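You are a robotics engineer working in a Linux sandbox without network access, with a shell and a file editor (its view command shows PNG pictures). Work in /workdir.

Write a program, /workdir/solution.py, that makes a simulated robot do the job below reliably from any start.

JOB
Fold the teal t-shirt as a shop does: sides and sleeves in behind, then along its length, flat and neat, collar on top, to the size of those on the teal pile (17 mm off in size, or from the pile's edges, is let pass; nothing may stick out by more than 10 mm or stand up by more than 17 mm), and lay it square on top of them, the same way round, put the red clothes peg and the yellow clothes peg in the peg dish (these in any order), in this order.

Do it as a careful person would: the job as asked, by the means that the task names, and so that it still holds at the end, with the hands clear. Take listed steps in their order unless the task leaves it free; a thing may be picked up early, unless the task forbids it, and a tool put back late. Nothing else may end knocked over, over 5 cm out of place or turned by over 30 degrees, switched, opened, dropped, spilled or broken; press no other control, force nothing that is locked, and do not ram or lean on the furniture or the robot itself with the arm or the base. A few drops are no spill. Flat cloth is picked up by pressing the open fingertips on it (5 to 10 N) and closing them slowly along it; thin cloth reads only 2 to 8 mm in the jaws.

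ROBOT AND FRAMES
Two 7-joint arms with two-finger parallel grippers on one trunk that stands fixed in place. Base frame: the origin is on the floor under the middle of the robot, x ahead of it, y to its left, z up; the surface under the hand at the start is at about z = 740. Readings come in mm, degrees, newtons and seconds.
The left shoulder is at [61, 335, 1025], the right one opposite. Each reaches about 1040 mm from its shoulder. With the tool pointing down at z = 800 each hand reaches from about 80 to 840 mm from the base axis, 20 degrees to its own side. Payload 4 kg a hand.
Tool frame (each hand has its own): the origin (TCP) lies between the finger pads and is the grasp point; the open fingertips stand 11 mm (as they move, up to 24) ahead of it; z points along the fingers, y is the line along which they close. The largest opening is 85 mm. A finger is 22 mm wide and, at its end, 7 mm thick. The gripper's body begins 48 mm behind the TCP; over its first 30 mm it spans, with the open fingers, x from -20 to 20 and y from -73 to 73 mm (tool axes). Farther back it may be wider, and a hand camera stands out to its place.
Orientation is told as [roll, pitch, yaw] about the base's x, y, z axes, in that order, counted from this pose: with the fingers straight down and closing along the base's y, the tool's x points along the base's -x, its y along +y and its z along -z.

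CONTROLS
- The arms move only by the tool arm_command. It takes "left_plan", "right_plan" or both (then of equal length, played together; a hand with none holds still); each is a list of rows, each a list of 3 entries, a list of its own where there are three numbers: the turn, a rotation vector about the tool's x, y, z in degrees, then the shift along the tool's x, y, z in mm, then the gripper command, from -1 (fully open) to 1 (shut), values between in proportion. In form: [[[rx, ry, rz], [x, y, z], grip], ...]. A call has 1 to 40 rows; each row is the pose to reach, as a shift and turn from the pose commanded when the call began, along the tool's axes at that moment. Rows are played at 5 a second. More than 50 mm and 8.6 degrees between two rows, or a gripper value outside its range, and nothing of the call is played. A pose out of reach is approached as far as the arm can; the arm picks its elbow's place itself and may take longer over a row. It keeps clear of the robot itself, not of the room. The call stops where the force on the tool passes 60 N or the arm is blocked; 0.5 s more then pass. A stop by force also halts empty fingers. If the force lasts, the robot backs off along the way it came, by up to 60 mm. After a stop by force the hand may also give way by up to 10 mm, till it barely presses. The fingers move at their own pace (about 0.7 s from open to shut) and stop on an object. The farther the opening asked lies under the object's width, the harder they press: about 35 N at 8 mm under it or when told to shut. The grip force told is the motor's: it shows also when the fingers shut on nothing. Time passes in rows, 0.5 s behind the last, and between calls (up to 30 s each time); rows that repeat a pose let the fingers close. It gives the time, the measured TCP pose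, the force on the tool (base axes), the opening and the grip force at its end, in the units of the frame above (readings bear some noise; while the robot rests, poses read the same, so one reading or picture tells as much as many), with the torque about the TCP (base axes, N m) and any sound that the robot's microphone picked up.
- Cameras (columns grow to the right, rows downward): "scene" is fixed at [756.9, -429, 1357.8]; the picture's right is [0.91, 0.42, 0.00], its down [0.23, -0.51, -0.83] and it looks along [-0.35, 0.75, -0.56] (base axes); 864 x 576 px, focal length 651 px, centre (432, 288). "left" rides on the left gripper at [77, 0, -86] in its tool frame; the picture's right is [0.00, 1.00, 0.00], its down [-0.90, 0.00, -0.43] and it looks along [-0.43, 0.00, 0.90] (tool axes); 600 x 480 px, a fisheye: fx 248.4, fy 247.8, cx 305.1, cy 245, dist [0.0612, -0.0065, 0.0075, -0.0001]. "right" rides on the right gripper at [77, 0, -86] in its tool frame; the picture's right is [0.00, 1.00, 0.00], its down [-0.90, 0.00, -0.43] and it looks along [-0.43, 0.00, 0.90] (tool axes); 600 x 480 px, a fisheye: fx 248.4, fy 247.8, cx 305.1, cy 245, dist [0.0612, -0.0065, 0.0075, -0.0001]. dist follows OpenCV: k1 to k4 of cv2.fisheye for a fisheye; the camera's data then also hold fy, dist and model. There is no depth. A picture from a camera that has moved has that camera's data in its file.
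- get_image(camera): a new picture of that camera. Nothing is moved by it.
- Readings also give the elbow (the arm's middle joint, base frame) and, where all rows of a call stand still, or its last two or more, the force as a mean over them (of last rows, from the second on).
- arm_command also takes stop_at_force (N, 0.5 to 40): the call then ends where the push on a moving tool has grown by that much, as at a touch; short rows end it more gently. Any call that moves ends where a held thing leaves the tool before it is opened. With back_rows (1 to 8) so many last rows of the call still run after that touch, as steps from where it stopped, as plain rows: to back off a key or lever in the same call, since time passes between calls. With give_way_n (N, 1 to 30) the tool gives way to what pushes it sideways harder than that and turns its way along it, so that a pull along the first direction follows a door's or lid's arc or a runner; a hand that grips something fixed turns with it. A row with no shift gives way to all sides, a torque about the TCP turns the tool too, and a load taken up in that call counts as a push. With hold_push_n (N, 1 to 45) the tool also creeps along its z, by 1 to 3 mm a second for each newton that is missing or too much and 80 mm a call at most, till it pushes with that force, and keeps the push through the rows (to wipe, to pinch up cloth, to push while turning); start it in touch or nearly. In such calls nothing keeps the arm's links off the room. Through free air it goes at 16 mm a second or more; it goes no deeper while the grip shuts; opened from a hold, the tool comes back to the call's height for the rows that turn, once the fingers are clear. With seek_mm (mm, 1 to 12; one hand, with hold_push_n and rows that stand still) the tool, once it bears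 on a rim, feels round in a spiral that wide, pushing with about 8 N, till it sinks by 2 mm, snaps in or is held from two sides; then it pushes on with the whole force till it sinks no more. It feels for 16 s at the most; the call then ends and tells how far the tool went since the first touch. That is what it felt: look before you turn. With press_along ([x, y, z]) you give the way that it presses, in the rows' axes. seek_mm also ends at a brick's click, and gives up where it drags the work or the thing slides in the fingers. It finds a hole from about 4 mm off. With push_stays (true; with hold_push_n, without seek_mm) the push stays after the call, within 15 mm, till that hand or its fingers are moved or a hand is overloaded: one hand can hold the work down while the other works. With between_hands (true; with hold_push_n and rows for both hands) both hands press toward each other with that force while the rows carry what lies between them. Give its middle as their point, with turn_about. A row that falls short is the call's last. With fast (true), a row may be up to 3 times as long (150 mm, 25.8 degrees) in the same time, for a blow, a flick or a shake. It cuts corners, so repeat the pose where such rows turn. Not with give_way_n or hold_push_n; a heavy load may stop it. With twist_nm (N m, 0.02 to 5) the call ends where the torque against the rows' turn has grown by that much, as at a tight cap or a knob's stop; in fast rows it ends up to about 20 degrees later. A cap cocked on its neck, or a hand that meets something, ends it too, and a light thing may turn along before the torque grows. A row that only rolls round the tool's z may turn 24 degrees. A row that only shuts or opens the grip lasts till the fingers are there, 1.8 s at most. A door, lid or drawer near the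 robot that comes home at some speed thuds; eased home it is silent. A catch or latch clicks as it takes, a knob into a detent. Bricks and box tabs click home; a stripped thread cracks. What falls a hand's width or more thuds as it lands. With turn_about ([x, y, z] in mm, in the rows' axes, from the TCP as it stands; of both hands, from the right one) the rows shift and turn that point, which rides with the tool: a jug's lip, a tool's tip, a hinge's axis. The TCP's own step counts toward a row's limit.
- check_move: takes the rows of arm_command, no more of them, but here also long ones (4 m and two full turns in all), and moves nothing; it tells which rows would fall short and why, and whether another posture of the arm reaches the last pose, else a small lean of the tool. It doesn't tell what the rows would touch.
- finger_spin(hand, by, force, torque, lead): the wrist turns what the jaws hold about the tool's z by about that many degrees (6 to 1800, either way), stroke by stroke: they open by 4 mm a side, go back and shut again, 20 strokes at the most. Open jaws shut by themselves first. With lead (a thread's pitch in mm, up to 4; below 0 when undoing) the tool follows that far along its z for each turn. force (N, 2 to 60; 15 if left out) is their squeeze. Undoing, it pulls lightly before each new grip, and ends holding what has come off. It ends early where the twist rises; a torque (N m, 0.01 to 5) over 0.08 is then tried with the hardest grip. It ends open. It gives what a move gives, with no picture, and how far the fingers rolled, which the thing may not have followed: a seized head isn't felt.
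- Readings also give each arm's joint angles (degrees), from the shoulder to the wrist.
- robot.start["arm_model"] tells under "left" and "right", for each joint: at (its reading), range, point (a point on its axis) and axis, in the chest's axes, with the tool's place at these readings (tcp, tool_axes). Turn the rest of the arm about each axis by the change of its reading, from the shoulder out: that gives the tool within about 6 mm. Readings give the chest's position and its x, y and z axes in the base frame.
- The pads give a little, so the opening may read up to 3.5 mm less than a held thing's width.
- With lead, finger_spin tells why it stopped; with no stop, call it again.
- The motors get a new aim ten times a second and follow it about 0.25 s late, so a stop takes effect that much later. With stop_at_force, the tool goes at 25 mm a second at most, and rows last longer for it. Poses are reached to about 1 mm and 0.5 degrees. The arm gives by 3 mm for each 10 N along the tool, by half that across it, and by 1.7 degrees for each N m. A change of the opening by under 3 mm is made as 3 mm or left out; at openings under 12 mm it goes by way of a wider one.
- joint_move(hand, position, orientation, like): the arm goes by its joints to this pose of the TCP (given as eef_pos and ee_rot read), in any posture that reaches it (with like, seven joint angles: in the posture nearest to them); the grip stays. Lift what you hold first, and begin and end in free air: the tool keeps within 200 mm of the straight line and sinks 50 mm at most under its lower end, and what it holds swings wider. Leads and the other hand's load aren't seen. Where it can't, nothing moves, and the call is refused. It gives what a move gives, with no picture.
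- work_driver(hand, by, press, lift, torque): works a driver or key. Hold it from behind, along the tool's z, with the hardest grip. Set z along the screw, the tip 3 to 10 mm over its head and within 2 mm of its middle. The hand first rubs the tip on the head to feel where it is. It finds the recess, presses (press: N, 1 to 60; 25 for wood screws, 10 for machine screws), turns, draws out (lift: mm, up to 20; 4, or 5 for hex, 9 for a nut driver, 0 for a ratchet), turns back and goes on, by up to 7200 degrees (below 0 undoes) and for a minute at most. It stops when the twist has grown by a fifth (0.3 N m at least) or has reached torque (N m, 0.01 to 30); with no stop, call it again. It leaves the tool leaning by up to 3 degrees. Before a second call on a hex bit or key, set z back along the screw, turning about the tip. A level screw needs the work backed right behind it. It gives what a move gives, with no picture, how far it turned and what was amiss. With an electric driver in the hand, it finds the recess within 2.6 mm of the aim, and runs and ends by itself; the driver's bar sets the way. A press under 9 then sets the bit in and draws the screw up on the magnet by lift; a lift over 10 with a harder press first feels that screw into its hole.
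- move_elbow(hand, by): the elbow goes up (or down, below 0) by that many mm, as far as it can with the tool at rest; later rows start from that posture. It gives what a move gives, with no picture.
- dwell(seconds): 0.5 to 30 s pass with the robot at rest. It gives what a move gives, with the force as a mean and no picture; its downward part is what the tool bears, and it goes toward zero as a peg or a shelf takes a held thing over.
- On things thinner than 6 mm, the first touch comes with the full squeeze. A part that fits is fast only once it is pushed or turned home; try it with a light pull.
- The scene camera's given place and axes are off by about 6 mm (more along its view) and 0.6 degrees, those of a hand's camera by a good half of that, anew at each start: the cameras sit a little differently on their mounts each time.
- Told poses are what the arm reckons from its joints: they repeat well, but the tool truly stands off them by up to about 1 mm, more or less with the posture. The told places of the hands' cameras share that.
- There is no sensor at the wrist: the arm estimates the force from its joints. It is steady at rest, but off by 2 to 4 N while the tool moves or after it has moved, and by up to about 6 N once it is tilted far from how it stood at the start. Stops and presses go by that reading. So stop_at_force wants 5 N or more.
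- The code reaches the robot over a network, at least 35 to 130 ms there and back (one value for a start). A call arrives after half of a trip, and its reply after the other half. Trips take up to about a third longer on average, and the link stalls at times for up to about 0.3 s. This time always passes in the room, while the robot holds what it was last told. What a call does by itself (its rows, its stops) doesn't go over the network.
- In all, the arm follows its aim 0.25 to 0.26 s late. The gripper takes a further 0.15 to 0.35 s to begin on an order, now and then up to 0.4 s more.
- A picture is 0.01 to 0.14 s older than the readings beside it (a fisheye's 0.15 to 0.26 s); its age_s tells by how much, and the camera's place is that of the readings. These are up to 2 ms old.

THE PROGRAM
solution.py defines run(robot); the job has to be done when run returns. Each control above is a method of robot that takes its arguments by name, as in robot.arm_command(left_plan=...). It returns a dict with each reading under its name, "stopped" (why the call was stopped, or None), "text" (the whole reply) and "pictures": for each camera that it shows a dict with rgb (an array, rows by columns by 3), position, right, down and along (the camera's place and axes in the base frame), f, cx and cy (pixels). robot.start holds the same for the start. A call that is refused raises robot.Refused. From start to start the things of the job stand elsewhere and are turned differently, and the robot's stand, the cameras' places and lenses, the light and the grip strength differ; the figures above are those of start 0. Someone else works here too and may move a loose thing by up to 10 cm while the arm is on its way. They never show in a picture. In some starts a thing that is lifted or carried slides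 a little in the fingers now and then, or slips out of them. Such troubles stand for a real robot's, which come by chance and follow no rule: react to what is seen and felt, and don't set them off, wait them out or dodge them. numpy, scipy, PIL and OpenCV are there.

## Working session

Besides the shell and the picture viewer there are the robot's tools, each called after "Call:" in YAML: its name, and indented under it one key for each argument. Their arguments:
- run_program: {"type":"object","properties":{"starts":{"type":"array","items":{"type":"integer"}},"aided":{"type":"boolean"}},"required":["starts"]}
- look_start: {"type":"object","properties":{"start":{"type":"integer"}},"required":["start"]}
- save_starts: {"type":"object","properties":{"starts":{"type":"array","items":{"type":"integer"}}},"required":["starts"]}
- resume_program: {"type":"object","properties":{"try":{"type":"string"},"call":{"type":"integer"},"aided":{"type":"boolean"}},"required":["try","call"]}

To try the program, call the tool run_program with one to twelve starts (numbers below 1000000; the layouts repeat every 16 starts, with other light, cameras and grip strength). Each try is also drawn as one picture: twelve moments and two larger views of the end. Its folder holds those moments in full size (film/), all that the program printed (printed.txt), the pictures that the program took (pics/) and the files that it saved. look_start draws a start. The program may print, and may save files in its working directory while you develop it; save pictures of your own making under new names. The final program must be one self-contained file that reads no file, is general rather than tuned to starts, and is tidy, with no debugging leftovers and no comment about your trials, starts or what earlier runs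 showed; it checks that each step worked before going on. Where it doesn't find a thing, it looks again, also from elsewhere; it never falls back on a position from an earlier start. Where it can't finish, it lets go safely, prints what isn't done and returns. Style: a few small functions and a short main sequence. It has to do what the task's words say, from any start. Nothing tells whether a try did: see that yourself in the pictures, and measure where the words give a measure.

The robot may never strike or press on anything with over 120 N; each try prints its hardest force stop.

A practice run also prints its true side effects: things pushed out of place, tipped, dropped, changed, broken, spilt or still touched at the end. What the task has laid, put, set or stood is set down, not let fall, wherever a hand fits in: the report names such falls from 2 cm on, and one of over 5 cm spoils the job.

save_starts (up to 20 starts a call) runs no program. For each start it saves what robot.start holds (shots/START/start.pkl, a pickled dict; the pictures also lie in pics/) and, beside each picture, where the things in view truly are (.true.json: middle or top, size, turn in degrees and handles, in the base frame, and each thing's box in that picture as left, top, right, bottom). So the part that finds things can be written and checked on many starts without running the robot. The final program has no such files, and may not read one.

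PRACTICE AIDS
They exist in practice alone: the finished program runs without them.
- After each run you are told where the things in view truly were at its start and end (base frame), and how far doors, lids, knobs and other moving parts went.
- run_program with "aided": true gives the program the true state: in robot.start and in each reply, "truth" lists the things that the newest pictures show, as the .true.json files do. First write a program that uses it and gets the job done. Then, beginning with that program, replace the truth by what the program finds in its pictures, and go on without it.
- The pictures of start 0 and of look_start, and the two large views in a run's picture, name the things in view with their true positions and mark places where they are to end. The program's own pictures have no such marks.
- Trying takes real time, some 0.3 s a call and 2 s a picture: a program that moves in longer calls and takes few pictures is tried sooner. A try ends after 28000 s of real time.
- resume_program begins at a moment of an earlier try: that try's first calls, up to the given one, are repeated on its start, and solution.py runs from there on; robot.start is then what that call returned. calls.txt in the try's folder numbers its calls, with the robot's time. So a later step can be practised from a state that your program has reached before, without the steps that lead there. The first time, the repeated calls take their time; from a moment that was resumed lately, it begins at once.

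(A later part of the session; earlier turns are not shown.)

```bash
cd /workdir && cat dev/p/0head.py dev/p/1arms.py dev/p/2see.py
```

```text
"""Fold the teal t-shirt, lay it on the teal pile, then put the red and the yellow peg in the dish.

Lengths are in mm and angles in degrees, in the robot's base frame.
"""
from collections import namedtuple

import cv2
import numpy as np
from scipy.optimize import least_squares
from scipy.spatial.transform import Rotation

TABLE = 740.0
HANDS = ("left", "right")
SIDE = {"left": 1, "right": -1}


class Trouble(Exception):
    """A step did not work out."""


def unit(heading):
    return np.stack([np.cos(np.radians(heading)), np.sin(np.radians(heading))], -1)


def heading_of(v):
    return np.degrees(np.arctan2(v[1], v[0]))


def wrapped(angle, period=360):
    return (angle + period / 2) % period - period / 2


def size(v):
    return np.linalg.norm(v, axis=-1)


class Frame:
    """A place and a heading on the table; its own coordinates run ahead and to the left."""

    def __init__(self, origin, heading):
        self.origin, self.heading = np.array(origin, float), heading
        self.ahead, self.left = unit(heading), unit(heading + 90)

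    def base(self, points):
        return self.origin + np.asarray(points) @ [self.ahead, self.left]

    def own(self, points):
        return (np.asarray(points) - self.origin) @ np.transpose([self.ahead, self.left])


# ---------------------------------------------------------------- moving the arms

# A hand's pose: the point held at the fingertips, the yaw, the lean of the fingers toward x and y,
# the opening, and where that point lies across the fingers' width.
PLACE, ATTITUDE, LEAN = slice(0, 3), slice(3, 6), slice(4, 6)
Z, YAW, GAP, EDGE = 2, 3, 6, 7
DOWN = np.diag([-1.0, 1.0, -1.0])
SHOULDER = {hand: np.array([60.0, 333.0 * SIDE[hand], 1025.0]) for hand in HANDS}
REST = {hand: np.array([440.0, 480.0 * SIDE[hand], 1020.0]) for hand in HANDS}
REST_JOINTS = [-21, 15, 0, 95, 0, 70, 21]
UPPER_ARM, FOREARM, WRIST_TO_TIP = 421.0, 314.0, 333.0
# Balls that enclose a hand and its camera: back from the fingertips, toward the camera, radius.
HAND_BALLS = np.array([[55, 0, 22], [115, 0, 48], [190, 0, 48], [260, 0, 48], [333, 0, 52], [112, 85, 30], [190, 75, 30]])
RADII = np.r_[HAND_BALLS[:, 2], 50, 50, 55]
LEANS = np.array([(x, y) for x in range(-84, 85, 6) for y in range(-84, 85, 6)], float)


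def tool_axes(attitude):
    yaw, x, y = np.transpose(attitude)
    lean = Rotation.from_rotvec(np.stack([y, -x, 0 * x], -1), degrees=True)
    return (lean * Rotation.from_rotvec(np.stack([0 * x, 0 * x, yaw], -1), degrees=True)).as_matrix() @ DOWN


def attitude_of(axes, yaw_near):
    lean = unit(heading_of(axes[:, 2])) * np.degrees(np.arccos(np.clip(-axes[2, 2], -1, 1)))
    flat = Rotation.from_rotvec([-lean[1], lean[0], 0], degrees=True).as_matrix() @ axes @ DOWN
    return np.r_[yaw_near + wrapped(heading_of(flat[:, 0]) - yaw_near), lean]


def tcp_of(pose):
    fingertips = np.sqrt(57.5 ** 2 - (pose[GAP] / 2 - 5.5) ** 2) - 33
    return pose[PLACE] - tool_axes(pose[ATTITUDE]) @ [pose[EDGE], 0, fingertips]


def bearing(hand, place):
    return heading_of(np.asarray(place)[:2] - SHOULDER[hand][:2])


def arm_shapes(hand, place, attitudes):
    """For each attitude: the balls that enclose the arm, and by how much it is beyond its joints' easy range."""
    axes = tool_axes(attitudes)
    balls = place - axes[:, None, :, 2] * HAND_BALLS[:, :1] + axes[:, None, :, 0] * HAND_BALLS[:, 1:2]
    wrist = place - axes[:, :, 2] * WRIST_TO_TIP
    span = size(wrist - SHOULDER[hand])[:, None]
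    along = (wrist - SHOULDER[hand]) / span
    up = [0, 0, 1] - along * along[:, 2:]
    bend = np.arccos(np.clip((span ** 2 + FOREARM ** 2 - UPPER_ARM ** 2) / (2 * span * FOREARM), -1, 1))
    up /= size(up)[:, None]
    forearm, under = np.cos(bend) * along - np.sin(bend) * up, -np.sin(bend) * along - np.cos(bend) * up
    wrist_bend, wrist_droop = (np.degrees(np.arccos(np.clip((way * axes[:, :, 2]).sum(1), -1, 1))) for way in (forearm, under))
    strain = np.max([0 * wrist_bend, span[:, 0] - 706, 300 - span[:, 0], 3 * (wrist_bend - 106), 2 * (wrist_droop - 76)], 0)
    arm = wrist[:, None] - forearm[:, None] * FOREARM * np.array([[1 / 3], [2 / 3], [1]])
    return np.concatenate([balls, arm], 1), strain


class Arms:
    """Both arms, moved by the points at their fingertips; the hands lean as reach and room demand."""

    def __init__(self, robot):
        self.robot, self.reading, self.pose = robot, robot.start, {}
        self.room, self.camera_offset = None, {hand: np.zeros(2) for hand in HANDS}
        for hand in HANDS:
            roll = SIDE[hand] * self.reading[hand + "_joint angles"][6]
            self.pose[hand] = np.array([0, 0, 0, 180 - roll + bearing(hand, self.reading[hand + "_eef_pos"]), 0, 0, self.opening(hand), 0])
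            self.take_reading(hand)

    def opening(self, hand):
        return min(85.0, self.reading[hand + "_grip_width"])

    def holds(self, hand):
        return self.pose[hand][GAP] == 0 and self.opening(hand) > 0.6

    def take_reading(self, hand):
        pose = self.pose[hand]
        axes = Rotation.from_euler("xyz", self.reading[hand + "_ee_rot"], degrees=True).as_matrix() @ DOWN
        pose[ATTITUDE] = attitude_of(axes, pose[YAW])
        pose[PLACE] += self.reading[hand + "_eef_pos"] - tcp_of(pose)

    def play(self, paths, pace=45, **options):
        """Runs through a list of poses for each hand; False if the arms were stopped or fell short."""
        rows, last = [], {hand: self.pose[hand] for hand in paths}
        for poses in zip(*paths.values()):
            goal = dict(zip(paths, poses))
            steps = max(max(size(tcp_of(goal[h]) - tcp_of(last[h])) / pace, 1,
                            (abs(goal[h][YAW] - last[h][YAW]) + size(goal[h][LEAN] - last[h][LEAN])) / 8.2) for h in paths)
            for t in np.linspace(0, 1, int(np.ceil(steps)) + 1)[1:]:
                rows.append({h: last[h] + (goal[h] - last[h]) * t for h in paths})
            last = goal
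        return all(self.send(rows[i:i + 40], **options) for i in range(0, len(rows), 40))

    def send(self, rows, **options):
        plans = {}
        for hand in rows[0]:
            origin, axes = tcp_of(self.pose[hand]), tool_axes(self.pose[hand][ATTITUDE])
            plans[hand + "_plan"] = [[Rotation.from_matrix(axes.T @ tool_axes(row[hand][ATTITUDE])).as_rotvec(degrees=True).tolist(),
                                      (axes.T @ (tcp_of(row[hand]) - origin)).tolist(),
                                      float(np.clip(1 - row[hand][GAP] / 42.5, -1, 1))] for row in rows]
        self.reading = self.robot.arm_command(**plans, **options)
        arrived = not self.reading["stopped"]
        for hand, pose in rows[-1].items():
            arrived &= size(tcp_of(pose) - self.reading[hand + "_eef_pos"]) < 9 + 0.5 * size(self.reading[hand + "_force"])
        for hand, pose in rows[-1].items():
            if arrived:
                self.pose[hand] = pose.copy()
            else:
                self.pose[hand][YAW] = (self.pose[hand][YAW] + pose[YAW]) / 2
                self.pose[hand][GAP] = max(self.pose[hand][GAP], pose[GAP])
                self.take_reading(hand)
        return arrived

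    def choose(self, places, choices):
        """Picks for each hand the cheapest of its (attitudes, costs) that reaches its place and keeps clear."""
        shapes, costs = {}, {}
        for hand in HANDS:
            attitudes, cost = choices.get(hand, (self.pose[hand][None, ATTITUDE], 0))
            shapes[hand], strain = arm_shapes(hand, places.get(hand, self.pose[hand][PLACE]), attitudes)
            free = self.room.distance(shapes[hand]) if self.room else shapes[hand][..., 2] - TABLE
            costs[hand] = cost + 60 * strain ** 2 + 30 * np.maximum(RADII + 6 - free, 0).max(1) ** 2
        best = {hand: np.argmin(costs[hand]) for hand in HANDS}
        for weight in (0.02, 0.1, 0.5, 3, 3):
            for hand, other in (HANDS, HANDS[::-1]):
                apart = size(shapes[hand][:, :, None] - shapes[other][best[other]]) - RADII[:, None] - RADII
                best[hand] = np.argmin(costs[hand] + weight * np.maximum(95 - apart.min((1, 2)), 0) ** 2)
        return {hand: choices[hand][0][best[hand]] for hand in choices}

    def route(self, ways, attitudes=None, gap=None):
        """Poses along a list of places for each hand, turning evenly toward the wished attitudes."""
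        paths = {hand: [] for hand in ways}
        count = len(next(iter(ways.values())))
        for k in range(count):
            choices = {}
            for hand in ways:
                now = self.pose[hand][ATTITUDE]
                wish = now + (np.array((attitudes or {}).get(hand, [now[0], 0, 0])) - now) * (k + 1) / count
                choices[hand] = (wish + np.c_[0 * LEANS[:, 0], LEANS], size(LEANS) ** 2)
            places = {hand: np.array(ways[hand][k], float) for hand in ways}
            for hand, attitude in self.choose(places, choices).items():
                paths[hand].append(np.r_[places[hand], attitude, self.pose[hand][GAP] if gap is None else gap, self.pose[hand][EDGE]])
        return paths

    def move(self, ways, attitudes=None, gap=None, **options):
        return self.play(self.route(ways, attitudes, gap), **options)

    def travel(self, places, attitudes=None, gap=None):
        """Takes empty hands to their places, high above the things on the table."""
        ways = {}
        for hand, place in places.items():
            start = np.maximum(self.pose[hand][PLACE], [-np.inf, -np.inf, TABLE + 110])
            ways[hand] = np.linspace(start, np.maximum(place, [-np.inf, -np.inf, TABLE + 110]), 4)
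        if not (self.move(ways, attitudes, gap) or self.move({hand: way[-1:] for hand, way in ways.items()}, attitudes, gap)):
            raise Trouble("an arm could not get where it had to")

    def shift(self, hands, steps, **options):
        """Steps of (shift, gap) from where the hands are, without turning them."""
        return self.play({hand: [np.r_[self.pose[hand][PLACE] + shift, self.pose[hand][ATTITUDE], gap, self.pose[hand][EDGE]]
                                 for shift, gap in steps] for hand in hands}, **options)

    def rest(self, *hands):
        """Draws hands back to their own sides, out of the other's way and view."""
        for hand in filter(self.twisted, hands):
            self.untwist(hand)
        places = {hand: REST[hand] for hand in hands if size(REST[hand] - self.pose[hand][PLACE]) > 30}
        if places:
            self.travel(places, {hand: [180, 0, 0] for hand in places})

    def twisted(self, hand):
        """Whether the shoulder or the wrist has turned over, which leaves the joints little range."""
        joints = np.array(self.reading[hand + "_joint angles"])
        return not self.holds(hand) and (np.abs(joints[[0, 2, 4]]).max() > 95 or joints[[1, 5]].min() < 0)

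    def untwist(self, hand):
        if self.pose[hand][Z] < REST[hand][Z] - 30:
            self.move({hand: [np.r_[self.pose[hand][:2], REST[hand][Z]]]})
        try:
            self.reading = self.robot.joint_move(hand=hand, position=REST[hand].tolist(), orientation=[0, 0, 180], like=REST_JOINTS)
        except self.robot.Refused:
            return
        self.pose[hand][YAW] = 180
        self.take_reading(hand)

    def only(self, hand):
        """Clears the way for one hand."""
        self.rest(*(other for other in HANDS if other != hand or self.twisted(hand)))
        return hand

    def look(self, hand, spot, height=350, yaw=180):
        """A picture from above a spot."""
        self.travel({hand: np.r_[spot - unit(yaw - 180) * 100, TABLE + height]}, {hand: [yaw, 0, 0]}, None if self.holds(hand) else 85)
        return self.picture(hand)

    def picture(self, hand):
        picture = dict(self.robot.get_image(camera=hand)["pictures"][hand])
        picture["position"] = picture["position"] + tool_axes(self.pose[hand][ATTITUDE])[:, :2] @ self.camera_offset[hand]
        return picture


# ---------------------------------------------------------------- seeing

FINGERS_IN_PICTURE = np.array([(175, 268), (245, 268), (262, 375), (350, 375), (368, 268), (440, 268), (545, 480), (65, 480)])
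PEG_HUES = {"red": (-25, 22), "yellow": (32, 75)}
Pile = namedtuple("Pile", "frame length width top")
Dish = namedtuple("Dish", "centre radius")
DISH_RIM, DISH_FLOOR = TABLE + 42, TABLE + 7
# The shirt when flat: the hem's width, its length, and half its outline from the hem to the neck.
HEM, LENGTH = 317.0, 430.0
HALF_SHIRT = np.array([(0, HEM / 2), (-255, HEM / 2), (-265, 195), (-345, 225), (-400, 125), (-LENGTH, 50)])


def pixels(picture, points):
    x, y, z = ((points - picture["position"]) @ picture[axis] for axis in ("right", "down", "along"))
    off_axis = np.hypot(x, y) + 1e-9
    angle = np.arctan2(off_axis, z)
    scale = angle * np.polyval([*picture["dist"][::-1], 1], angle ** 2) / off_axis
    return np.stack([picture["cx"] + picture["f"] * scale * x, picture["cy"] + picture["fy"] * scale * y], -1)


def disc(radius):
    return cv2.getStructuringElement(cv2.MORPH_ELLIPSE, (2 * radius + 1, 2 * radius + 1))


def area(outline):
    return cv2.contourArea(np.float32(outline))


def middle(outline):
    moments = cv2.moments(np.float32(outline))
    return np.array([moments["m10"], moments["m01"]]) / moments["m00"]


def depth_in(outline, point):
    """How far a point lies inside an outline; below 0 outside."""
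    return cv2.pointPolygonTest(np.float32(outline), (float(point[0]), float(point[1])), True)


def rectangle(frame, length, width):
    return frame.base(np.array([(1, 1), (-1, 1), (-1, -1), (1, -1)]) * [length / 2, width / 2])


class View:
    """A hand camera's picture, redrawn as a map of the plane at height z, with the table's colour as white."""

    def __init__(self, picture, centre, z=TABLE + 4, half=400, cell=2.0):
        self.eye, self.z, self.cell, self.corner = picture["position"], z, cell, np.asarray(centre) - half
        steps = np.arange(0, 2 * half, cell)
        spots = pixels(picture, np.stack(np.meshgrid(self.corner[0] + steps, self.corner[1] + steps, [z]), -1)[:, :, 0]).astype(np.float32)
        clear = cv2.circle(np.zeros(picture["rgb"].shape[:2], np.uint8), (int(picture["cx"]), int(picture["cy"])), 285, 1, -1)
        self.seen = cv2.remap(cv2.fillPoly(clear, [FINGERS_IN_PICTURE], 0), spots, None, cv2.INTER_NEAREST) > 0
        rgb = cv2.remap(cv2.GaussianBlur(picture["rgb"], (0, 0), 0.6), spots, None, cv2.INTER_LINEAR).astype(np.float32) + 1
        pale = rgb.min(2)
        self.rgb = rgb / np.median(rgb[self.seen & (pale > 0.75 * np.percentile(pale[self.seen], 95))], 0)
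        red, green, blue = self.rgb.transpose(2, 0, 1)
        self.teal = self.seen & (green > 1.24 * red) & (green > 0.85 * blue) & (blue > 1.05 * red)
        self.orange = self.seen & (red > 1.4 * blue) & (red > 1.2 * green) & (red > 0.2)

    def outlines(self, mask, least=0):
        """The outlines of a mask's blobs in the base frame, the largest first."""
        found = cv2.findContours(mask.astype(np.uint8), cv2.RETR_EXTERNAL, cv2.CHAIN_APPROX_NONE)[0]
        found = [self.corner + contour[:, 0] * self.cell for contour in found]
        return sorted((outline for outline in found if area(outline) > least), key=area, reverse=True)

    def inside(self, outline):
        cells = np.round((outline - self.corner) / self.cell).astype(np.int32)
        return cv2.fillPoly(np.zeros(self.seen.shape, np.uint8), [cells], 1) > 0

    def moved_to(self, points, z, to):
        """Where points at height z appear on the plane at height `to`."""
        return self.eye[:2] + (points - self.eye[:2]) * (self.eye[2] - to) / (self.eye[2] - z)

    def cloth(self, pile=None):
        """The outlines of teal things, without the pile if that is given."""
        mask = cv2.morphologyEx(self.teal.astype(np.uint8), cv2.MORPH_CLOSE, disc(1))
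        if pile:
            corners = rectangle(pile.frame, pile.length + 22, pile.width + 22)
            corners = np.r_[self.moved_to(corners, TABLE, self.z), self.moved_to(corners, pile.top, self.z)]
            mask[self.inside(cv2.convexHull(np.float32(corners))[:, 0])] = 0
        return self.outlines(cv2.morphologyEx(mask, cv2.MORPH_OPEN, disc(1)), 8000)

    def print_on(self, cloth):
        """The outline of the orange print on a piece of cloth, if it shows."""
        pale = (self.inside(cloth) & ~self.teal & (self.rgb[..., 0] > 0.45)).astype(np.uint8)
        for outline in self.outlines(cv2.morphologyEx(pale, cv2.MORPH_OPEN, disc(int(6 / self.cell))), 300):
            red, _, blue = np.median(self.rgb[self.inside(outline)], 0)
            if red > 1.2 * blue:
                return outline

    def lettering_on(self, cloth):
        """Whether the line of lettering, which is wider than the print, shows on a piece of cloth."""
        pale = (cv2.erode(np.uint8(self.inside(cloth)), disc(int(12 / self.cell))) > 0) & ~self.teal & (self.rgb[..., 0] > 0.5)
        return pale.sum() > 20 and max(cv2.minAreaRect(np.float32(np.argwhere(pale)))[1]) * self.cell > 95

    def table(self):
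        """The table's near edge (x) and its left edge (y)."""
        pale = (self.rgb.min(2) > 0.58) & (self.rgb.min(2) > 0.75 * self.rgb.max(2)) & self.seen
        top = self.inside(self.outlines(cv2.morphologyEx(pale.astype(np.uint8), cv2.MORPH_OPEN, disc(6)))[0])
        near = int(np.percentile(top.argmax(1)[top.any(1)], 35))
        left = np.percentile(len(top) - top[::-1, near + 10:near + 130].argmax(0), 50)
        return tuple(self.corner + np.array([near, left]) * self.cell)

    def dish(self):
        for outline in self.outlines(cv2.morphologyEx(self.orange.astype(np.uint8), cv2.MORPH_OPEN, disc(5)), 9000):
            centre, radius = cv2.minEnclosingCircle(np.float32(outline))
            if radius < 100 and area(outline) > 0.8 * np.pi * radius ** 2:
                return Dish(np.array(centre), radius)

    def pegs(self, colour):
        """The frames of the pegs of that colour that lie on the bare table."""
        red, green, blue = self.rgb.transpose(2, 0, 1)
        hue = np.degrees(np.arctan2(0.866 * (green - blue), red - (green + blue) / 2))
        tint = (red - blue) / red
        tint -= cv2.medianBlur(np.uint8(np.clip(tint, -0.5, 0.5) * 200 + 100), 2 * int(35 / self.cell) + 1) / 200 - 0.5
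        low, high = PEG_HUES[colour]
        mask = (self.seen & (tint > 0.13) & (red > 0.2) & (hue > low) & (hue < high)).astype(np.uint8)
        found = []
        for outline in self.outlines(cv2.morphologyEx(mask, cv2.MORPH_CLOSE, disc(int(6 / self.cell))), 350):
            centre, sides, _ = cv2.minAreaRect(np.float32(outline))
            around = self.inside(centre + (outline - centre) * 2) & ~self.inside(centre + (outline - centre) * 1.6) & self.seen
            if 50 < max(sides) < 100 and min(sides) < 42 and around.any() and np.median(self.rgb[around].min(1)) > 0.55:
                moments = cv2.moments(np.float32(outline))
                heading = np.degrees(np.arctan2(2 * moments["mu11"], moments["mu20"] - moments["mu02"])) / 2
                own = Frame(middle(outline), heading).own(outline)
                found.append(Frame(middle(outline) + unit(heading) * (own[:, 0].max() + own[:, 0].min()) / 2, heading))
        return found


def crowding(values):
    """Where values crowd most, and how much they crowd."""
    counts, edges = np.histogram(values, np.arange(-600, 600.5))
    counts = cv2.GaussianBlur(counts.astype(float), (0, 0), 2.0).ravel()
    return edges[counts.argmax()] + 0.5, (counts ** 2).sum()


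def squared_up(outline, centre, heading, spread=40):
    """The frame in which an outline's straight edges run ahead and across; its origin stays at centre."""
    frames = [Frame(centre, heading + turn) for turn in np.arange(-spread, spread, 0.5)]
    return max(frames, key=lambda frame: sum(crowding(values)[1] for values in frame.own(outline).T))


def pile_in(view, top):
    """The pile in a view drawn at the height of its top: a rectangle with the print nearer to the collar than the lettering."""
    for cloth in view.cloth():
        mark = view.print_on(cloth)
        if mark is None or area(mark) < 1500:
            continue
        centre = middle(mark)
        lettering = view.inside(cloth) & (view.rgb.min(2) > 0.55) & ~view.inside(centre + (mark - centre) * 1.25)
        lettering &= cv2.erode(view.inside(cloth).astype(np.uint8), disc(int(10 / view.cell))) > 0
        if lettering.any():
            away = centre - view.corner - np.argwhere(lettering)[:, ::-1].mean(0) * view.cell
            frame = squared_up(cloth[size(cloth - centre) < 180], centre, heading_of(away), 25)
            ahead, left = frame.own(cloth).T
            rear, right, left_edge = (crowding(values)[0] for values in (ahead[ahead < 0], left[left < 0], left[left > 0]))
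            front = ahead[np.abs(left) < 75].max()
            return Pile(Frame(frame.base([(front + rear) / 2, (right + left_edge) / 2]), frame.heading), front - rear, left_edge - right, top)


def inward(outline, reach=45):
    """For each point of an outline: the way into the cloth, and how far the point juts out."""
    steps = int(reach / size(np.diff(outline, axis=0)).mean())
    before, after = np.roll(outline, steps, 0), np.roll(outline, -steps, 0)
    normal = (after - before)[:, ::-1] * [-1, 1] * np.sign(cv2.contourArea(np.float32(outline), oriented=True))
    normal /= size(normal)[:, None] + 1e-9
    return normal, (((before + after) / 2 - outline) * normal).sum(1)


def tip_of(outline, score):
    """A spot to pinch, just inside the jutting point of the outline that scores best."""
    normal, jut = inward(outline)
    best = np.argmax(score + jut)
    return outline[best] + normal[best] * 17


def find_hem(outline):
    """The hem, a straight edge with square corners: a frame in its middle that looks outward, and its width."""
    corners = cv2.approxPolyDP(cv2.convexHull(np.float32(outline)), 4, True)[:, 0].astype(float)
    best, least = None, 10
    for right in corners:
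        for left in corners:
            width = size(left - right)
            if HEM - 35 < width < HEM + 18:
                frame = Frame((left + right) / 2, heading_of(left - right) - 90)
                sides = [(-a, side * width / 2) for a in range(10, 120, 10) for side in (1, -1)]
                model = frame.base(sides + [(0, b) for b in np.linspace(-width / 2, width / 2, 20)])
                misses = size(model[:, None] - outline).min(1)
                miss = misses.mean() + 0.1 * abs(width - HEM)
                if miss < least and misses.max() < 22 and frame.own(middle(outline))[0] < -60:
                    best, least = (frame, width), miss
    return best


def edges_between(own, near, far):
    """The right and the left limit of an outline (in its own frame) between two stations."""
    across = own[(own[:, 0] >= near) & (own[:, 0] <= far), 1]
    return np.array([across.min(), across.max()]) if len(across) else np.zeros(2)
```

```bash
cd /workdir && cat dev/p/3room.py dev/p/4cloth.py dev/p/5spread.py
```

```text
# ---------------------------------------------------------------- the table and what stands on it

class Room:
    """The table's edges, the pile, the dish, and the best place between them for the flat shirt."""

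    def __init__(self, near, left, pile, dish):
        self.near, self.left, self.pile, self.dish = near, left, pile, dish
        self.front = max(near + 30, 320)
        shirt = np.linspace(HALF_SHIRT[:-1], HALF_SHIRT[1:], 8).reshape(-1, 2)
        shirt = np.concatenate([shirt * [1, across] for across in np.linspace(-1, 1, 9)])
        frames = [Frame([self.front, y] + unit(turn) * LENGTH, turn)
                  for y in np.arange(pile.frame.origin[1], dish.centre[1], 5) for turn in (-10, -5, 0, 5, 10)]
        self.hem = max(frames, key=lambda f: min(self.margins(f.base(shirt)).min(), 55) - 0.04 * abs(f.origin[1]) - 0.7 * abs(f.heading))
        self.centre = self.hem.base([-LENGTH / 2, 0])
        self.side = 1 if self.centre[1] > 0 else -1

    def margins(self, points):
        """How far points lie beside the pile and beside the dish."""
        beyond = np.abs(self.pile.frame.own(points)) - [self.pile.length / 2 + 8, self.pile.width / 2 + 8]
        return np.array([size(np.maximum(beyond, 0)) + np.minimum(beyond.max(-1), 0), size(points - self.dish.centre) - self.dish.radius])

    def distance(self, points):
        beside, z = np.maximum(self.margins(points[..., :2]), 0), points[..., 2]
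        above = np.maximum([z - self.pile.top, z - DISH_RIM], 0)
        return np.minimum(np.hypot(beside, above).min(0), z - TABLE)


def search(arms, hand, find, z, what, first=None):
    """Looks from one place after another until `find` sees something in the view."""
    arms.only(hand)
    spots = [(560, 220), (480, 420), (720, 220), (560, -50), (420, 100), (700, 420)]
    for spot in ([] if first is None else [first]) + [np.array([x, y * SIDE[hand] - 150 * (hand == "right")], float) for x, y in spots]:
        found = find(View(arms.look(hand, spot, 390), spot, z, 450))
        if found:
            return found
    raise Trouble(f"{what} could not be found")


def find_pile(arms, top, near):
    pile = search(arms, "right", lambda view: pile_in(view, top), top, "the pile", near)
    for _ in range(3):
        spot = pile.frame.origin
        pile = pile_in(View(arms.look("right", spot, 340), spot, top - 8, 200, 1.0), top) or pile
        if size(pile.frame.origin - spot) < 25:
            break
    return pile


def measure_pile(arms):
    """Sights the pile's print from three sides, which gives its height and how the right camera sits on its hand."""
    rough = search(arms, "right", lambda view: pile_in(view, TABLE + 60), TABLE + 60, "the pile")
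    spot, sights = rough.frame.origin, []
    for turn, aside in ((80, (0, -70)), (0, (-30, 110)), (-80, (0, -70))):
        view = View(arms.look("right", spot + aside, 340, 180 + bearing("right", spot) + turn), spot, rough.top, 150, 1.0)
        mark = view.print_on(rectangle(rough.frame, rough.length, rough.width))
        if mark is not None:
            sights.append((view, middle(mark), tool_axes(arms.pose["right"][ATTITUDE])[:2, :2]))

    def misfit(guess):
        misses = [view.moved_to(seen, view.z, guess[2]) + axes @ guess[3:] - guess[:2] for view, seen, axes in sights]
        return np.r_[np.ravel(misses), 0.02 * (guess[:3] - [*spot, rough.top]), 0.1 * guess[3:]]

    fit = least_squares(misfit, [*spot, rough.top, 0, 0]).x
    arms.camera_offset["right"] = fit[3:]
    return find_pile(arms, fit[2], spot)


def find_dish(arms, near=None):
    if near is not None:
        dish = View(arms.look(arms.only("left"), near, 220), near, DISH_RIM, 200, 1.0).dish()
        if dish:
            return dish
    return search(arms, "left", View.dish, DISH_RIM, "the dish", near)


def survey(arms):
    arms.rest(*HANDS)
    pile = measure_pile(arms)
    near, left = search(arms, "left", View.table, TABLE, "the table")
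    arms.room = Room(near, left, pile, find_dish(arms))
    return arms.room


# ---------------------------------------------------------------- handling cloth

def pinch(arms, spots, facing=None, leans=None, firm=0.15, gap=32, floor=TABLE - 1.5):
    """Presses the fingertips on the cloth and shuts them; they close across the heading that the hand faces."""
    choices = {}
    for hand, spot in spots.items():
        turn, lean = (values.ravel() for values in np.meshgrid(np.arange(-130, 131, 5.0), np.arange(-15, 61, 3.0)))
        heading = bearing(hand, spot) + turn
        lean = unit(heading) * lean[:, None]
        cost = size(lean - (leans or {}).get(hand, 0)) ** 2 + 0.02 * turn ** 2
        choices[hand] = (np.c_[180 + heading, lean], cost + (firm * (heading - facing[hand]) ** 2 if facing else 0))
    attitudes = arms.choose({hand: np.r_[spot, floor + 12] for hand, spot in spots.items()}, choices)
    arms.travel({hand: np.r_[spot, floor + 110] for hand, spot in spots.items()}, attitudes, gap)
    for deeper in (0, 2.5):
        paths = {}
        for hand, spot in spots.items():
            edge = -11 * np.clip(attitudes[hand][1:] @ unit(attitudes[hand][0] - 180) / 15, -1, 1)
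            paths[hand] = [np.r_[spot, floor - deeper + above, attitudes[hand], opening, edge]
                           for above, opening in ((30, gap), (10, gap), (2, gap), (0, gap), (0, gap / 2), (0, 0))]
        arms.play(paths)
        spots = {hand: spot for hand, spot in spots.items() if not arms.holds(hand)}
        if not spots:
            return
        arms.shift(spots, [((0, 0, 4), gap)])
    raise Trouble("the fingers missed the cloth")


def carry(arms, ways, attitudes=None, **options):
    if not arms.move(ways, attitudes, **options) or not all(map(arms.holds, ways)):
        raise Trouble("the cloth was lost or an arm was stopped")


def release(arms, hands, away, gap=26):
    arms.shift(hands, [((0, 0, 0), gap)])
    arms.shift(hands, [(np.r_[away * 12, 10], gap), (np.r_[away * 12, 55], gap)])


def put_down(arms, room):
    """Lowers whatever the hands still hold onto the free part of the table, and lets go."""
    holding = [hand for hand in HANDS if arms.holds(hand)]
    for hand in HANDS:
        if hand not in holding:
            arms.shift([hand], [((0, 0, 0), 60), ((0, 0, 50), 60)])
    if len(holding) == 1:
        hand = arms.only(holding[0])
        high = max(arms.pose[hand][Z], TABLE + 150)
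        arms.move({hand: [np.r_[arms.pose[hand][:2], high], np.r_[room.centre, high], np.r_[room.centre + [100, 0], TABLE + 40]]})
    elif holding:
        arms.move({hand: [np.r_[arms.pose[hand][:2], TABLE + 30 + 60 * (room.margins(arms.pose[hand][:2]).min() < 30)]] for hand in holding})
    if holding:
        release(arms, holding, np.zeros(2), 50)


class Hold:
    """One hand, or both with the cloth stretched between them, taken along by their middle."""

    def __init__(self, arms, span=None):
        self.arms, self.hands = arms, [hand for hand in HANDS if arms.holds(hand)]
        left, right = arms.pose[self.hands[0]][:2], arms.pose[self.hands[-1]][:2]
        self.centre, self.span = (left + right) / 2, span or size(left - right)
        self.heading = wrapped(heading_of(left - right) - 90) if len(self.hands) == 2 else 0

    def through(self, stations, heading=None, attitudes=None, **options):
        """Carries the cloth through (middle, z) stations, turning evenly to a heading."""
        heading = self.heading if heading is None else heading
        headings = np.linspace(self.heading, heading, len(stations) + 1)[1:]
        ways = {hand: [np.r_[centre + unit(h + 90) * SIDE[hand] * self.span / 2, z] for (centre, z), h in zip(stations, headings)]
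                for hand in self.hands}
        if attitudes is None:
            middles = {hand: 180 + bearing(hand, ways[hand][-1]) for hand in self.hands}
            attitudes = {hand: [m + np.clip(self.arms.pose[hand][YAW] + heading - self.heading - m, -110, 110), 0, 0] for hand, m in middles.items()}
        carry(self.arms, ways, attitudes, **options)
        self.centre, self.heading = stations[-1][0], heading

    def hoist(self, over, high, attitudes=None):
        """Peels the cloth off the table, so that it ends hanging above `over`."""
        self.through([(self.centre + (over - self.centre) * along, TABLE + (high - TABLE) * up)
                      for along, up in ((0.05, 0.15), (0.3, 0.4), (0.7, 0.7), (1, 1))], attitudes=attitudes)

    def bring(self, spot, high, heading=None, attitudes=None):
        self.through([(place, high) for place in np.linspace(self.centre, spot, 6)[1:]], heading, attitudes)

    def draw_out(self, touch, way, length, run=None, end=8, heading=None):
        """Touches the hanging cloth down and lays it flat along `way`; what the run has no room for sinks at its start."""
        run = run or length
        stations = [(touch - way * 20, TABLE + length + 30)] * 3 + [(touch, TABLE + length - 5), (touch + way * 12, TABLE + run - 12)]
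        stations += [(touch + way * run * t, TABLE + run * (1 - t) + end * t + 20 * np.sin(np.pi * t)) for t in (0.25, 0.5, 0.7, 0.88, 1)]
        self.through(stations, heading, pace=38)


def fold_over(arms, goals, attitudes=None, rise=0.42, end=8):
    """Carries pinched cloth in an arc to its goal, and lets go there."""
    ways, turns = {}, np.linspace(0, np.pi, 9)[1:, None]
    for hand, goal in goals.items():
        start = arms.pose[hand][:2]
        ways[hand] = np.c_[start + (goal - start) * (1 - np.cos(turns)) / 2, TABLE + end * turns / np.pi + rise * size(goal - start) * np.sin(turns)]
    carry(arms, ways, attitudes or {hand: arms.pose[hand][ATTITUDE] for hand in goals})
    release(arms, goals, (goal - start) / size(goal - start))


def see_shirt(arms, room, spot=None, z=TABLE + 4):
    """A view that shows the whole shirt, and the shirt's outline in it."""
    spot, found = room.centre if spot is None else spot, None
    for height in (360, 420, 450):
        view = View(arms.look(arms.only("right"), spot, height), spot, z, 440)
        cloths = [cloth for cloth in view.cloth(room.pile) if middle(cloth)[0] > room.near - 60]
        if cloths:
            found = view, cloths[0]
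            unseen = view.inside(cloths[0]) & (cv2.dilate(np.uint8(~view.seen), disc(3)) > 0)
            if not unseen.any() and size(middle(cloths[0]) - spot) < 170:
                break
            spot = (cloths[0].min(0) + cloths[0].max(0)) / 2
    return found or search(arms, "right", lambda view: next(((view, cloth) for cloth in view.cloth(room.pile)), None), z, "the t-shirt")


# ---------------------------------------------------------------- spreading the shirt

def crossing(left, right):
    """How far hands at these two spots are turned from standing side by side before the robot."""
    return wrapped(heading_of(left - right) - 90 - heading_of((left + right) / 2 - [60, 0]))


def grippable(room, outline):
    """A penalty for the points of an outline where the fingers have no room."""
    return -5 * np.maximum(35 - room.margins(outline).min(0), 0) - 5 * np.maximum(room.near + 5 - outline[:, 0], 0)


def take_both_ends(arms, room, cloth):
    """Hangs the shirt from one tip and draws it out in a strip; the other hand takes the strip's free end."""
    far, near = HANDS[::room.side]
    pinch(arms, {arms.only(far): tip_of(cloth, size(cloth - middle(cloth)) + grippable(room, cloth))}, gap=40)
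    strip = Frame(room.centre, 22 * room.side)
    hold = Hold(arms)
    hold.hoist(middle(cloth), TABLE + 600)
    hold.bring(strip.base([-220, 0]), TABLE + 600)
    hold.draw_out(strip.base([-200, 0]), strip.ahead, 500, 450, end=45)
    strips = View(arms.look(near, strip.base([-70, 130 * SIDE[near]]), 330), strip.base([-70, 0])).cloth(room.pile)
    if not strips:
        raise Trouble("the strip of cloth could not be seen")
    pinch(arms, {near: tip_of(strips[0], size(strips[0] - hold.centre) + grippable(room, strips[0]))}, gap=40)


def take_new_tip(arms, room, cloth, held):
    """Takes the tip that hung lowest, and of the two spots just held the one that is farther from it."""
    low = tip_of(cloth, room.hem.own(cloth)[:, 0] + grippable(room, cloth))
    end = max(held, key=lambda spot: size(spot - low))
    end = tip_of(cloth, size(cloth - low) - 2 * np.maximum(size(cloth - end) - 60, 0) + grippable(room, cloth))
    left, right = (low, end) if abs(crossing(low, end)) < 90 else (end, low)
    pinch(arms, {"left": left, "right": right}, gap=40)


def lay_by_tips(arms, room, over=None):
    """Lays the shirt, hanging from two tips, toward the robot; gives the two spots where it was let go."""
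    hold = Hold(arms)
    hold.hoist(hold.centre if over is None else over, TABLE + 470)
    hold.bring(room.hem.base([10, 0]), TABLE + 470, room.hem.heading)
    hold.draw_out(room.hem.base([-10, 0]), -room.hem.ahead, 375, end=20)
    held = [arms.pose[hand][:2].copy() for hand in HANDS]
    release(arms, HANDS, -room.hem.ahead, 40)
    return held


def lay_by_hem(arms, room, hem, width, front_up):
    """Lays the shirt down by its hem: front down if the hands can take it so, else sideways and front up. True for the latter."""
    left, right = (hem.base([-13, side * (width / 2 - 16)]) for side in ((-1, 1) if front_up else (1, -1)))
    sideways = abs(crossing(left, right)) > 108
    if sideways:
        left, right = right, left
    spots, heading = {"left": left, "right": right}, 90 * -room.side if sideways else room.hem.heading
    if front_up == sideways:
        turn = heading - wrapped(heading_of(left - right) - 90)
        pinch(arms, spots, {hand: bearing(hand, spot) - turn / 2 for hand, spot in spots.items()}, gap=30)
    else:
        pinch(arms, spots, dict.fromkeys(HANDS, wrapped(hem.heading + 90, 180)), firm=1, gap=32)
    hold, way = Hold(arms, (width + HEM) / 2 - 32), unit(heading)
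    hold.hoist(hem.base([-200, 0]), TABLE + 530)
    if sideways:
        hold.bring(room.centre + [30, 0] - way * 130, TABLE + 530, heading * 0.6)
        hold.draw_out(room.centre + [30, 0] - way * 110, way, LENGTH - 15, 240, heading=heading)
    else:
        hold.bring(room.hem.base([-LENGTH - 20, 0]), TABLE + 530, heading)
        hold.draw_out(room.hem.base([-LENGTH, 0]), way, LENGTH - 15)
    release(arms, HANDS, way, 30)
    return sideways


def flat_shirt(room, cloth, hem, width):
    """The frame of a shirt that lies flat at its place: the middle of its hem, looking away from its neck."""
    own = hem.own(cloth)
    length = -own[:, 0].min()
    body = np.array([edges_between(own, a - 10, a + 10) for a in (-40, -130, -220)])
    neck, chest = edges_between(own, -length, 14 - length), edges_between(own, -350, -270)
    if (size(hem.origin - room.hem.origin) < 70 and abs(wrapped(hem.heading - room.hem.heading)) < 15 and abs(length - LENGTH) < 18
            and np.diff(body).min() > HEM - 22 and 70 < np.diff(neck)[0] < 190 and abs(neck.mean()) < 25 and min(chest * [-1, 1]) > HEM / 2 + 5):
        slope, offset = np.polyfit([-40, -130, -220, -length, -length], [*body.mean(1), neck.mean(), neck.mean()], 1)
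        return Frame(hem.base([0, offset]), hem.heading + np.degrees(slope))


def spread_shirt(arms, room):
    """Works on the shirt until it lies flat, front down, with its hem at the far side; gives its frame and outline."""
    held, front_up, tries = None, False, 0
    for _ in range(20):
        view, cloth = see_shirt(arms, room)
        hem = find_hem(cloth)
        try:
            if hem and tries < 5:
                front_up = front_up or view.lettering_on(cloth)
                shirt = flat_shirt(room, cloth, *hem)
                if shirt and not front_up:
                    return shirt, cloth
                held, tries = None, tries + 1
                front_up = lay_by_hem(arms, room, *hem, front_up)
            elif held and tries < 2:
                take_new_tip(arms, room, cloth, held)
                held, tries = lay_by_tips(arms, room, middle(cloth)), tries + 1
            else:
                take_both_ends(arms, room, cloth)
                held, front_up, tries = lay_by_tips(arms, room), False, 0
        except Trouble:
            put_down(arms, room)
            held, front_up = None, False
    raise Trouble("the t-shirt would not lie flat")
```

```bash
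cd /workdir && cat dev/p/6fold.py dev/p/7pegs.py; cat dev/p/e19.py 2>/dev/null || ls dev dev/p
```

```text
# ---------------------------------------------------------------- folding

def see_folds(arms, room, shirt, z):
    """The outline of the partly folded shirt, in the shirt's own frame."""
    return shirt.own(see_shirt(arms, room, shirt.base([-LENGTH / 2 + 30, 0]), z)[1])


def fold_in(arms, shirt, hand, pick, place):
    pinch(arms, {arms.only(hand): shirt.base(pick)}, {hand: shirt.heading}, gap=28)
    fold_over(arms, {hand: shirt.base(place)})


def fold_sides(arms, room, shirt, own):
    """Folds in the sleeves, then the corners of the hem, so that a strip as wide as the pile is left."""
    half = room.pile.width / 2
    for hand in HANDS:
        side = SIDE[hand]
        sleeve = own[own[:, 0] < -250]
        a = sleeve[side * sleeve[:, 1] > (side * sleeve[:, 1]).max() - 8, 0].mean()
        b = side * edges_between(own, a - 6, a + 6)[int(side > 0)] - 15
        fold_in(arms, shirt, hand, (a, side * b), (a, side * (2 * (half + 12) - b)))
    own = see_folds(arms, room, shirt, TABLE + 6)
    for hand in HANDS:
        side = SIDE[hand]
        corner = own[np.argmax(own @ [1, side])]
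        fold_in(arms, shirt, hand, corner - [15, side * 12], (-15, side * (2 * half - (HEM / 2 - 12))))
    return see_folds(arms, room, shirt, TABLE + 8)


def fold_length(arms, room, shirt, own):
    """Brings the hem of the strip over to its collar; gives the outline of the pack."""
    hem, neck = crowding(own[own[:, 0] > -100, 0])[0], own[:, 0].min()
    right, left = edges_between(own, hem - 25, hem - 8)
    across = {"left": left - 11, "right": right + 11}
    axis = edges_between(own, neck + 40, neck + 180).mean()
    pinch(arms, {hand: shirt.base([hem - 15, across[hand]]) for hand in HANDS},
          {hand: shirt.heading - 60 * SIDE[hand] for hand in HANDS}, {hand: 33 * unit(shirt.heading - 60 * SIDE[hand]) for hand in HANDS}, firm=2)
    goals = {hand: shirt.base([neck + 45, across[hand] + axis - (left + right) / 2]) for hand in HANDS}
    attitudes = {hand: np.r_[180 + shirt.heading - 100 * SIDE[hand], -30 * SIDE[hand] * shirt.left] for hand in HANDS}
    fold_over(arms, goals, attitudes, rise=0.38, end=28)
    return see_folds(arms, room, shirt, TABLE + 12)


# ---------------------------------------------------------------- stacking

def slide_pile(arms, room, goal):
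    """Pushes the pile sideways to a spot, low down with both fingertips, and measures it anew."""
    pile = room.pile
    ahead, left = pile.frame.own(goal)
    side, slant = np.sign(left), np.clip(ahead / abs(left), -0.6, 0.6)
    way = slant * pile.frame.ahead + side * pile.frame.left
    touch = pile.frame.origin - way * pile.width / 2 - side * pile.frame.left * 10
    start, end = touch - side * pile.frame.left * 26, touch + way * abs(left)
    attitude = np.r_[270 + pile.frame.heading, 13 * side * pile.frame.left]
    arms.travel({arms.only("right"): np.r_[start, pile.top + 90]}, {"right": attitude}, 66)
    arms.play({"right": [np.r_[start, TABLE + 90, attitude, 66, 0]]})
    if arms.play({"right": [np.r_[start, TABLE + 9, attitude, 66, 0]]}, stop_at_force=12):
        arms.play({"right": [np.r_[spot, TABLE + 9, attitude, 66, 0] for spot in (touch, end)]}, stop_at_force=30)
    arms.shift(["right"], [((0, 0, 0), 80), (np.r_[-side * 25 * pile.frame.left, 0], 80)])
    arms.shift(["right"], [(np.r_[-side * 20 * pile.frame.left, 130], 80)])
    room.pile = pile._replace(frame=find_pile(arms, pile.top, goal).frame)


def beyond_reach(spot, pile):
    """How far the far corner of the pile, were it at this spot, lies beyond the left hand's easy reach."""
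    return size(Frame(spot, pile.frame.heading).base([100, 74]) - SHOULDER["left"][:2]) - 950


def bring_pile_near(arms, room):
    for _ in range(3):
        frame = room.pile.frame
        if beyond_reach(frame.origin, room.pile) < 0:
            return
        ahead, left = frame.own(SHOULDER["left"][:2])
        spots = (frame.base([np.clip(ahead / left, -0.5, 0.5) * by, by]) for by in range(0, 1000, 5))
        slide_pile(arms, room, next(spot for spot in spots if beyond_reach(spot, room.pile) < -20))


def put_pile_back(arms, room, home):
    for _ in range(3):
        if abs(room.pile.frame.own(home)[1]) > 12:
            slide_pile(arms, room, home)
    if size(room.pile.frame.origin - home) > 40:
        raise Trouble("the pile is not back at its place")


def lay_on_pile(arms, room, shirt, own):
    """Takes the pack by its fold, so that it hangs collar down, and lays it on the pile from the far edge to the near one."""
    pile = room.pile
    end = crowding(own[own[:, 0] > own[:, 0].max() - 60, 0])[0]
    right, left = edges_between(own, end - 35, end - 12)
    spots = {"left": shirt.base([end - 14, left - 16]), "right": shirt.base([end - 14, right + 16])}
    pinch(arms, spots, dict.fromkeys(HANDS, shirt.heading - 90), {"left": -42 * shirt.left, "right": 0}, firm=4, gap=44, floor=TABLE + 1)

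    def attitudes(heading):
        return {"left": np.r_[90 + heading, -42 * unit(heading + 90)], "right": [90 + heading, 0, 0]}

    hold = Hold(arms)
    start = hold.centre
    hold.through([(start - shirt.ahead * back, TABLE + up) for back, up in ((10, 60), (40, 130), (90, 200), (120, 270), (120, 310))],
                 attitudes=attitudes(shirt.heading), pace=35)
    hold.bring(pile.frame.base([100, 0]), pile.top + 262, pile.frame.heading, attitudes(pile.frame.heading))
    stations = ((118, 225), (98, 195), (60, 168), (12, 128), (-32, 86), (-58, 54), (-74, 24))
    hold.through([(pile.frame.base([ahead, 0]), pile.top + up) for ahead, up in stations], attitudes=attitudes(pile.frame.heading), pace=30)
    paths = {}
    for hand in HANDS:
        pose = arms.pose[hand].copy()
        pose[GAP] = 30
        back = np.r_[-50 * tool_axes(pose[ATTITUDE])[:, 2], np.zeros(5)]
        paths[hand] = [pose, pose + back, pose + back + np.eye(8)[Z] * 40]
    arms.play(paths)


# ---------------------------------------------------------------- the pegs

def find_peg(arms, room, colour, near=None):
    def on_table(view):
        return next((peg for peg in view.pegs(colour) if peg.origin[0] > room.near and peg.origin[1] < room.left), None)

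    return search(arms, "left", on_table, TABLE + 10, f"the {colour} peg", near)


def yaw_along(heading, spot):
    """The left hand's yaw that sets its fingers either side of something that points this way."""
    facing = bearing("left", spot)
    return 180 + facing + wrapped(heading - facing, 180)


def pick_peg(arms, room, colour):
    peg = None
    for _ in range(6):
        peg = peg or find_peg(arms, room, colour)
        spot, yaw = peg.origin, yaw_along(peg.heading, peg.origin)
        arms.travel({"left": np.r_[spot - unit(yaw - 180) * 40, TABLE + 110]}, {"left": [yaw, 0, 0]}, 85)
        peg = next(iter(View(arms.picture("left"), spot, TABLE + 12, 170, 1.0).pegs(colour)), None)
        if peg is None or size(peg.origin - spot) > 25:
            continue
        attitude = {"left": [yaw_along(peg.heading, peg.origin), 0, 0]}
        arms.move({"left": [np.r_[peg.origin, TABLE + 55], np.r_[peg.origin, TABLE + 24]]}, attitude, 46)
        if arms.shift(["left"], [((0, 0, -21), 46)], stop_at_force=12):
            arms.shift(["left"], [((0, 0, 0), 0)])
            arms.shift(["left"], [((0, 0, 18), 0)])
            if 9 < arms.opening("left") < 30:
                return
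        arms.shift(["left"], [((0, 0, 0), 46), ((0, 0, 60), 46)])
        peg = None
    raise Trouble(f"the {colour} peg could not be picked up")


def set_peg_down(arms, spot, floor):
    """Lowers the held peg onto a spot and opens; False if it was lost on the way."""
    attitude = {"left": arms.pose["left"][ATTITUDE]}
    if arms.opening("left") > 6:
        arms.move({"left": [np.r_[spot, max(arms.pose["left"][Z] - 60, floor + 55)], np.r_[spot, floor + 25]]}, attitude)
    held = arms.opening("left") > 6
    if held:
        arms.shift(["left"], [((0, 0, floor + 4 - arms.pose["left"][Z]), 0)], stop_at_force=9)
    gap = arms.opening("left") + 13
    arms.shift(["left"], [((0, 0, 0), gap), ((0, 0, 70), gap)])
    return held


def clear_pegs_away(arms, room):
    """Sets aside the pegs that lie where the shirt is to be spread."""
    limit = room.centre[1] + 295
    for _ in range(6):
        pegs = {colour: find_peg(arms, room, colour) for colour in PEG_HUES}
        colour = min(pegs, key=lambda colour: pegs[colour].origin[1])
        start = pegs.pop(colour).origin
        if start[1] > limit:
            return
        spots = np.stack(np.meshgrid(room.near + np.arange(70, 400, 10), np.arange(limit + 25, room.left - 55, 10)), -1).reshape(-1, 2)
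        if not len(spots):
            return
        free = np.min([room.margins(spots).min(0), size(spots - pegs.popitem()[1].origin) - 35, size(spots - SHOULDER["left"][:2]) - 230], 0)
        spot = spots[np.argmax(np.minimum(free, 75) - 0.05 * size(spots - start))]
        pick_peg(arms, room, colour)
        arms.move({"left": [np.r_[place, TABLE + 60] for place in np.linspace(arms.pose["left"][:2], spot, 3)]}, {"left": [180, 0, 0]})
        set_peg_down(arms, spot, TABLE)


def put_peg_in_dish(arms, room, colour, aside):
    for _ in range(4):
        pick_peg(arms, room, colour)
        room.dish = find_dish(arms, room.dish.centre)
        if set_peg_down(arms, room.dish.centre + [0, aside], DISH_FLOOR + 2):
            return
    raise Trouble(f"the {colour} peg did not get into the dish")
dev:
base.py
build.sh
cam.py
dm.py
dry.py
e1.py
e10.py
e11.py
e12.py
e13.py
e14.py
e15.py
e16.py
e17.py
e18.py
e19.py
e2.py
e3.py
e4.py
e5.py
e6.py
e7.py
e8.py
e9.py
fk.py
hooks.py
layouts.py
lint.py
mont.py
p
pin.py
show.py
sum.py
t1.py
t2.py

dev/p:
0head.py
1arms.py
2see.py
3room.py
4cloth.py
5spread.py
6fold.py
7pegs.py
```

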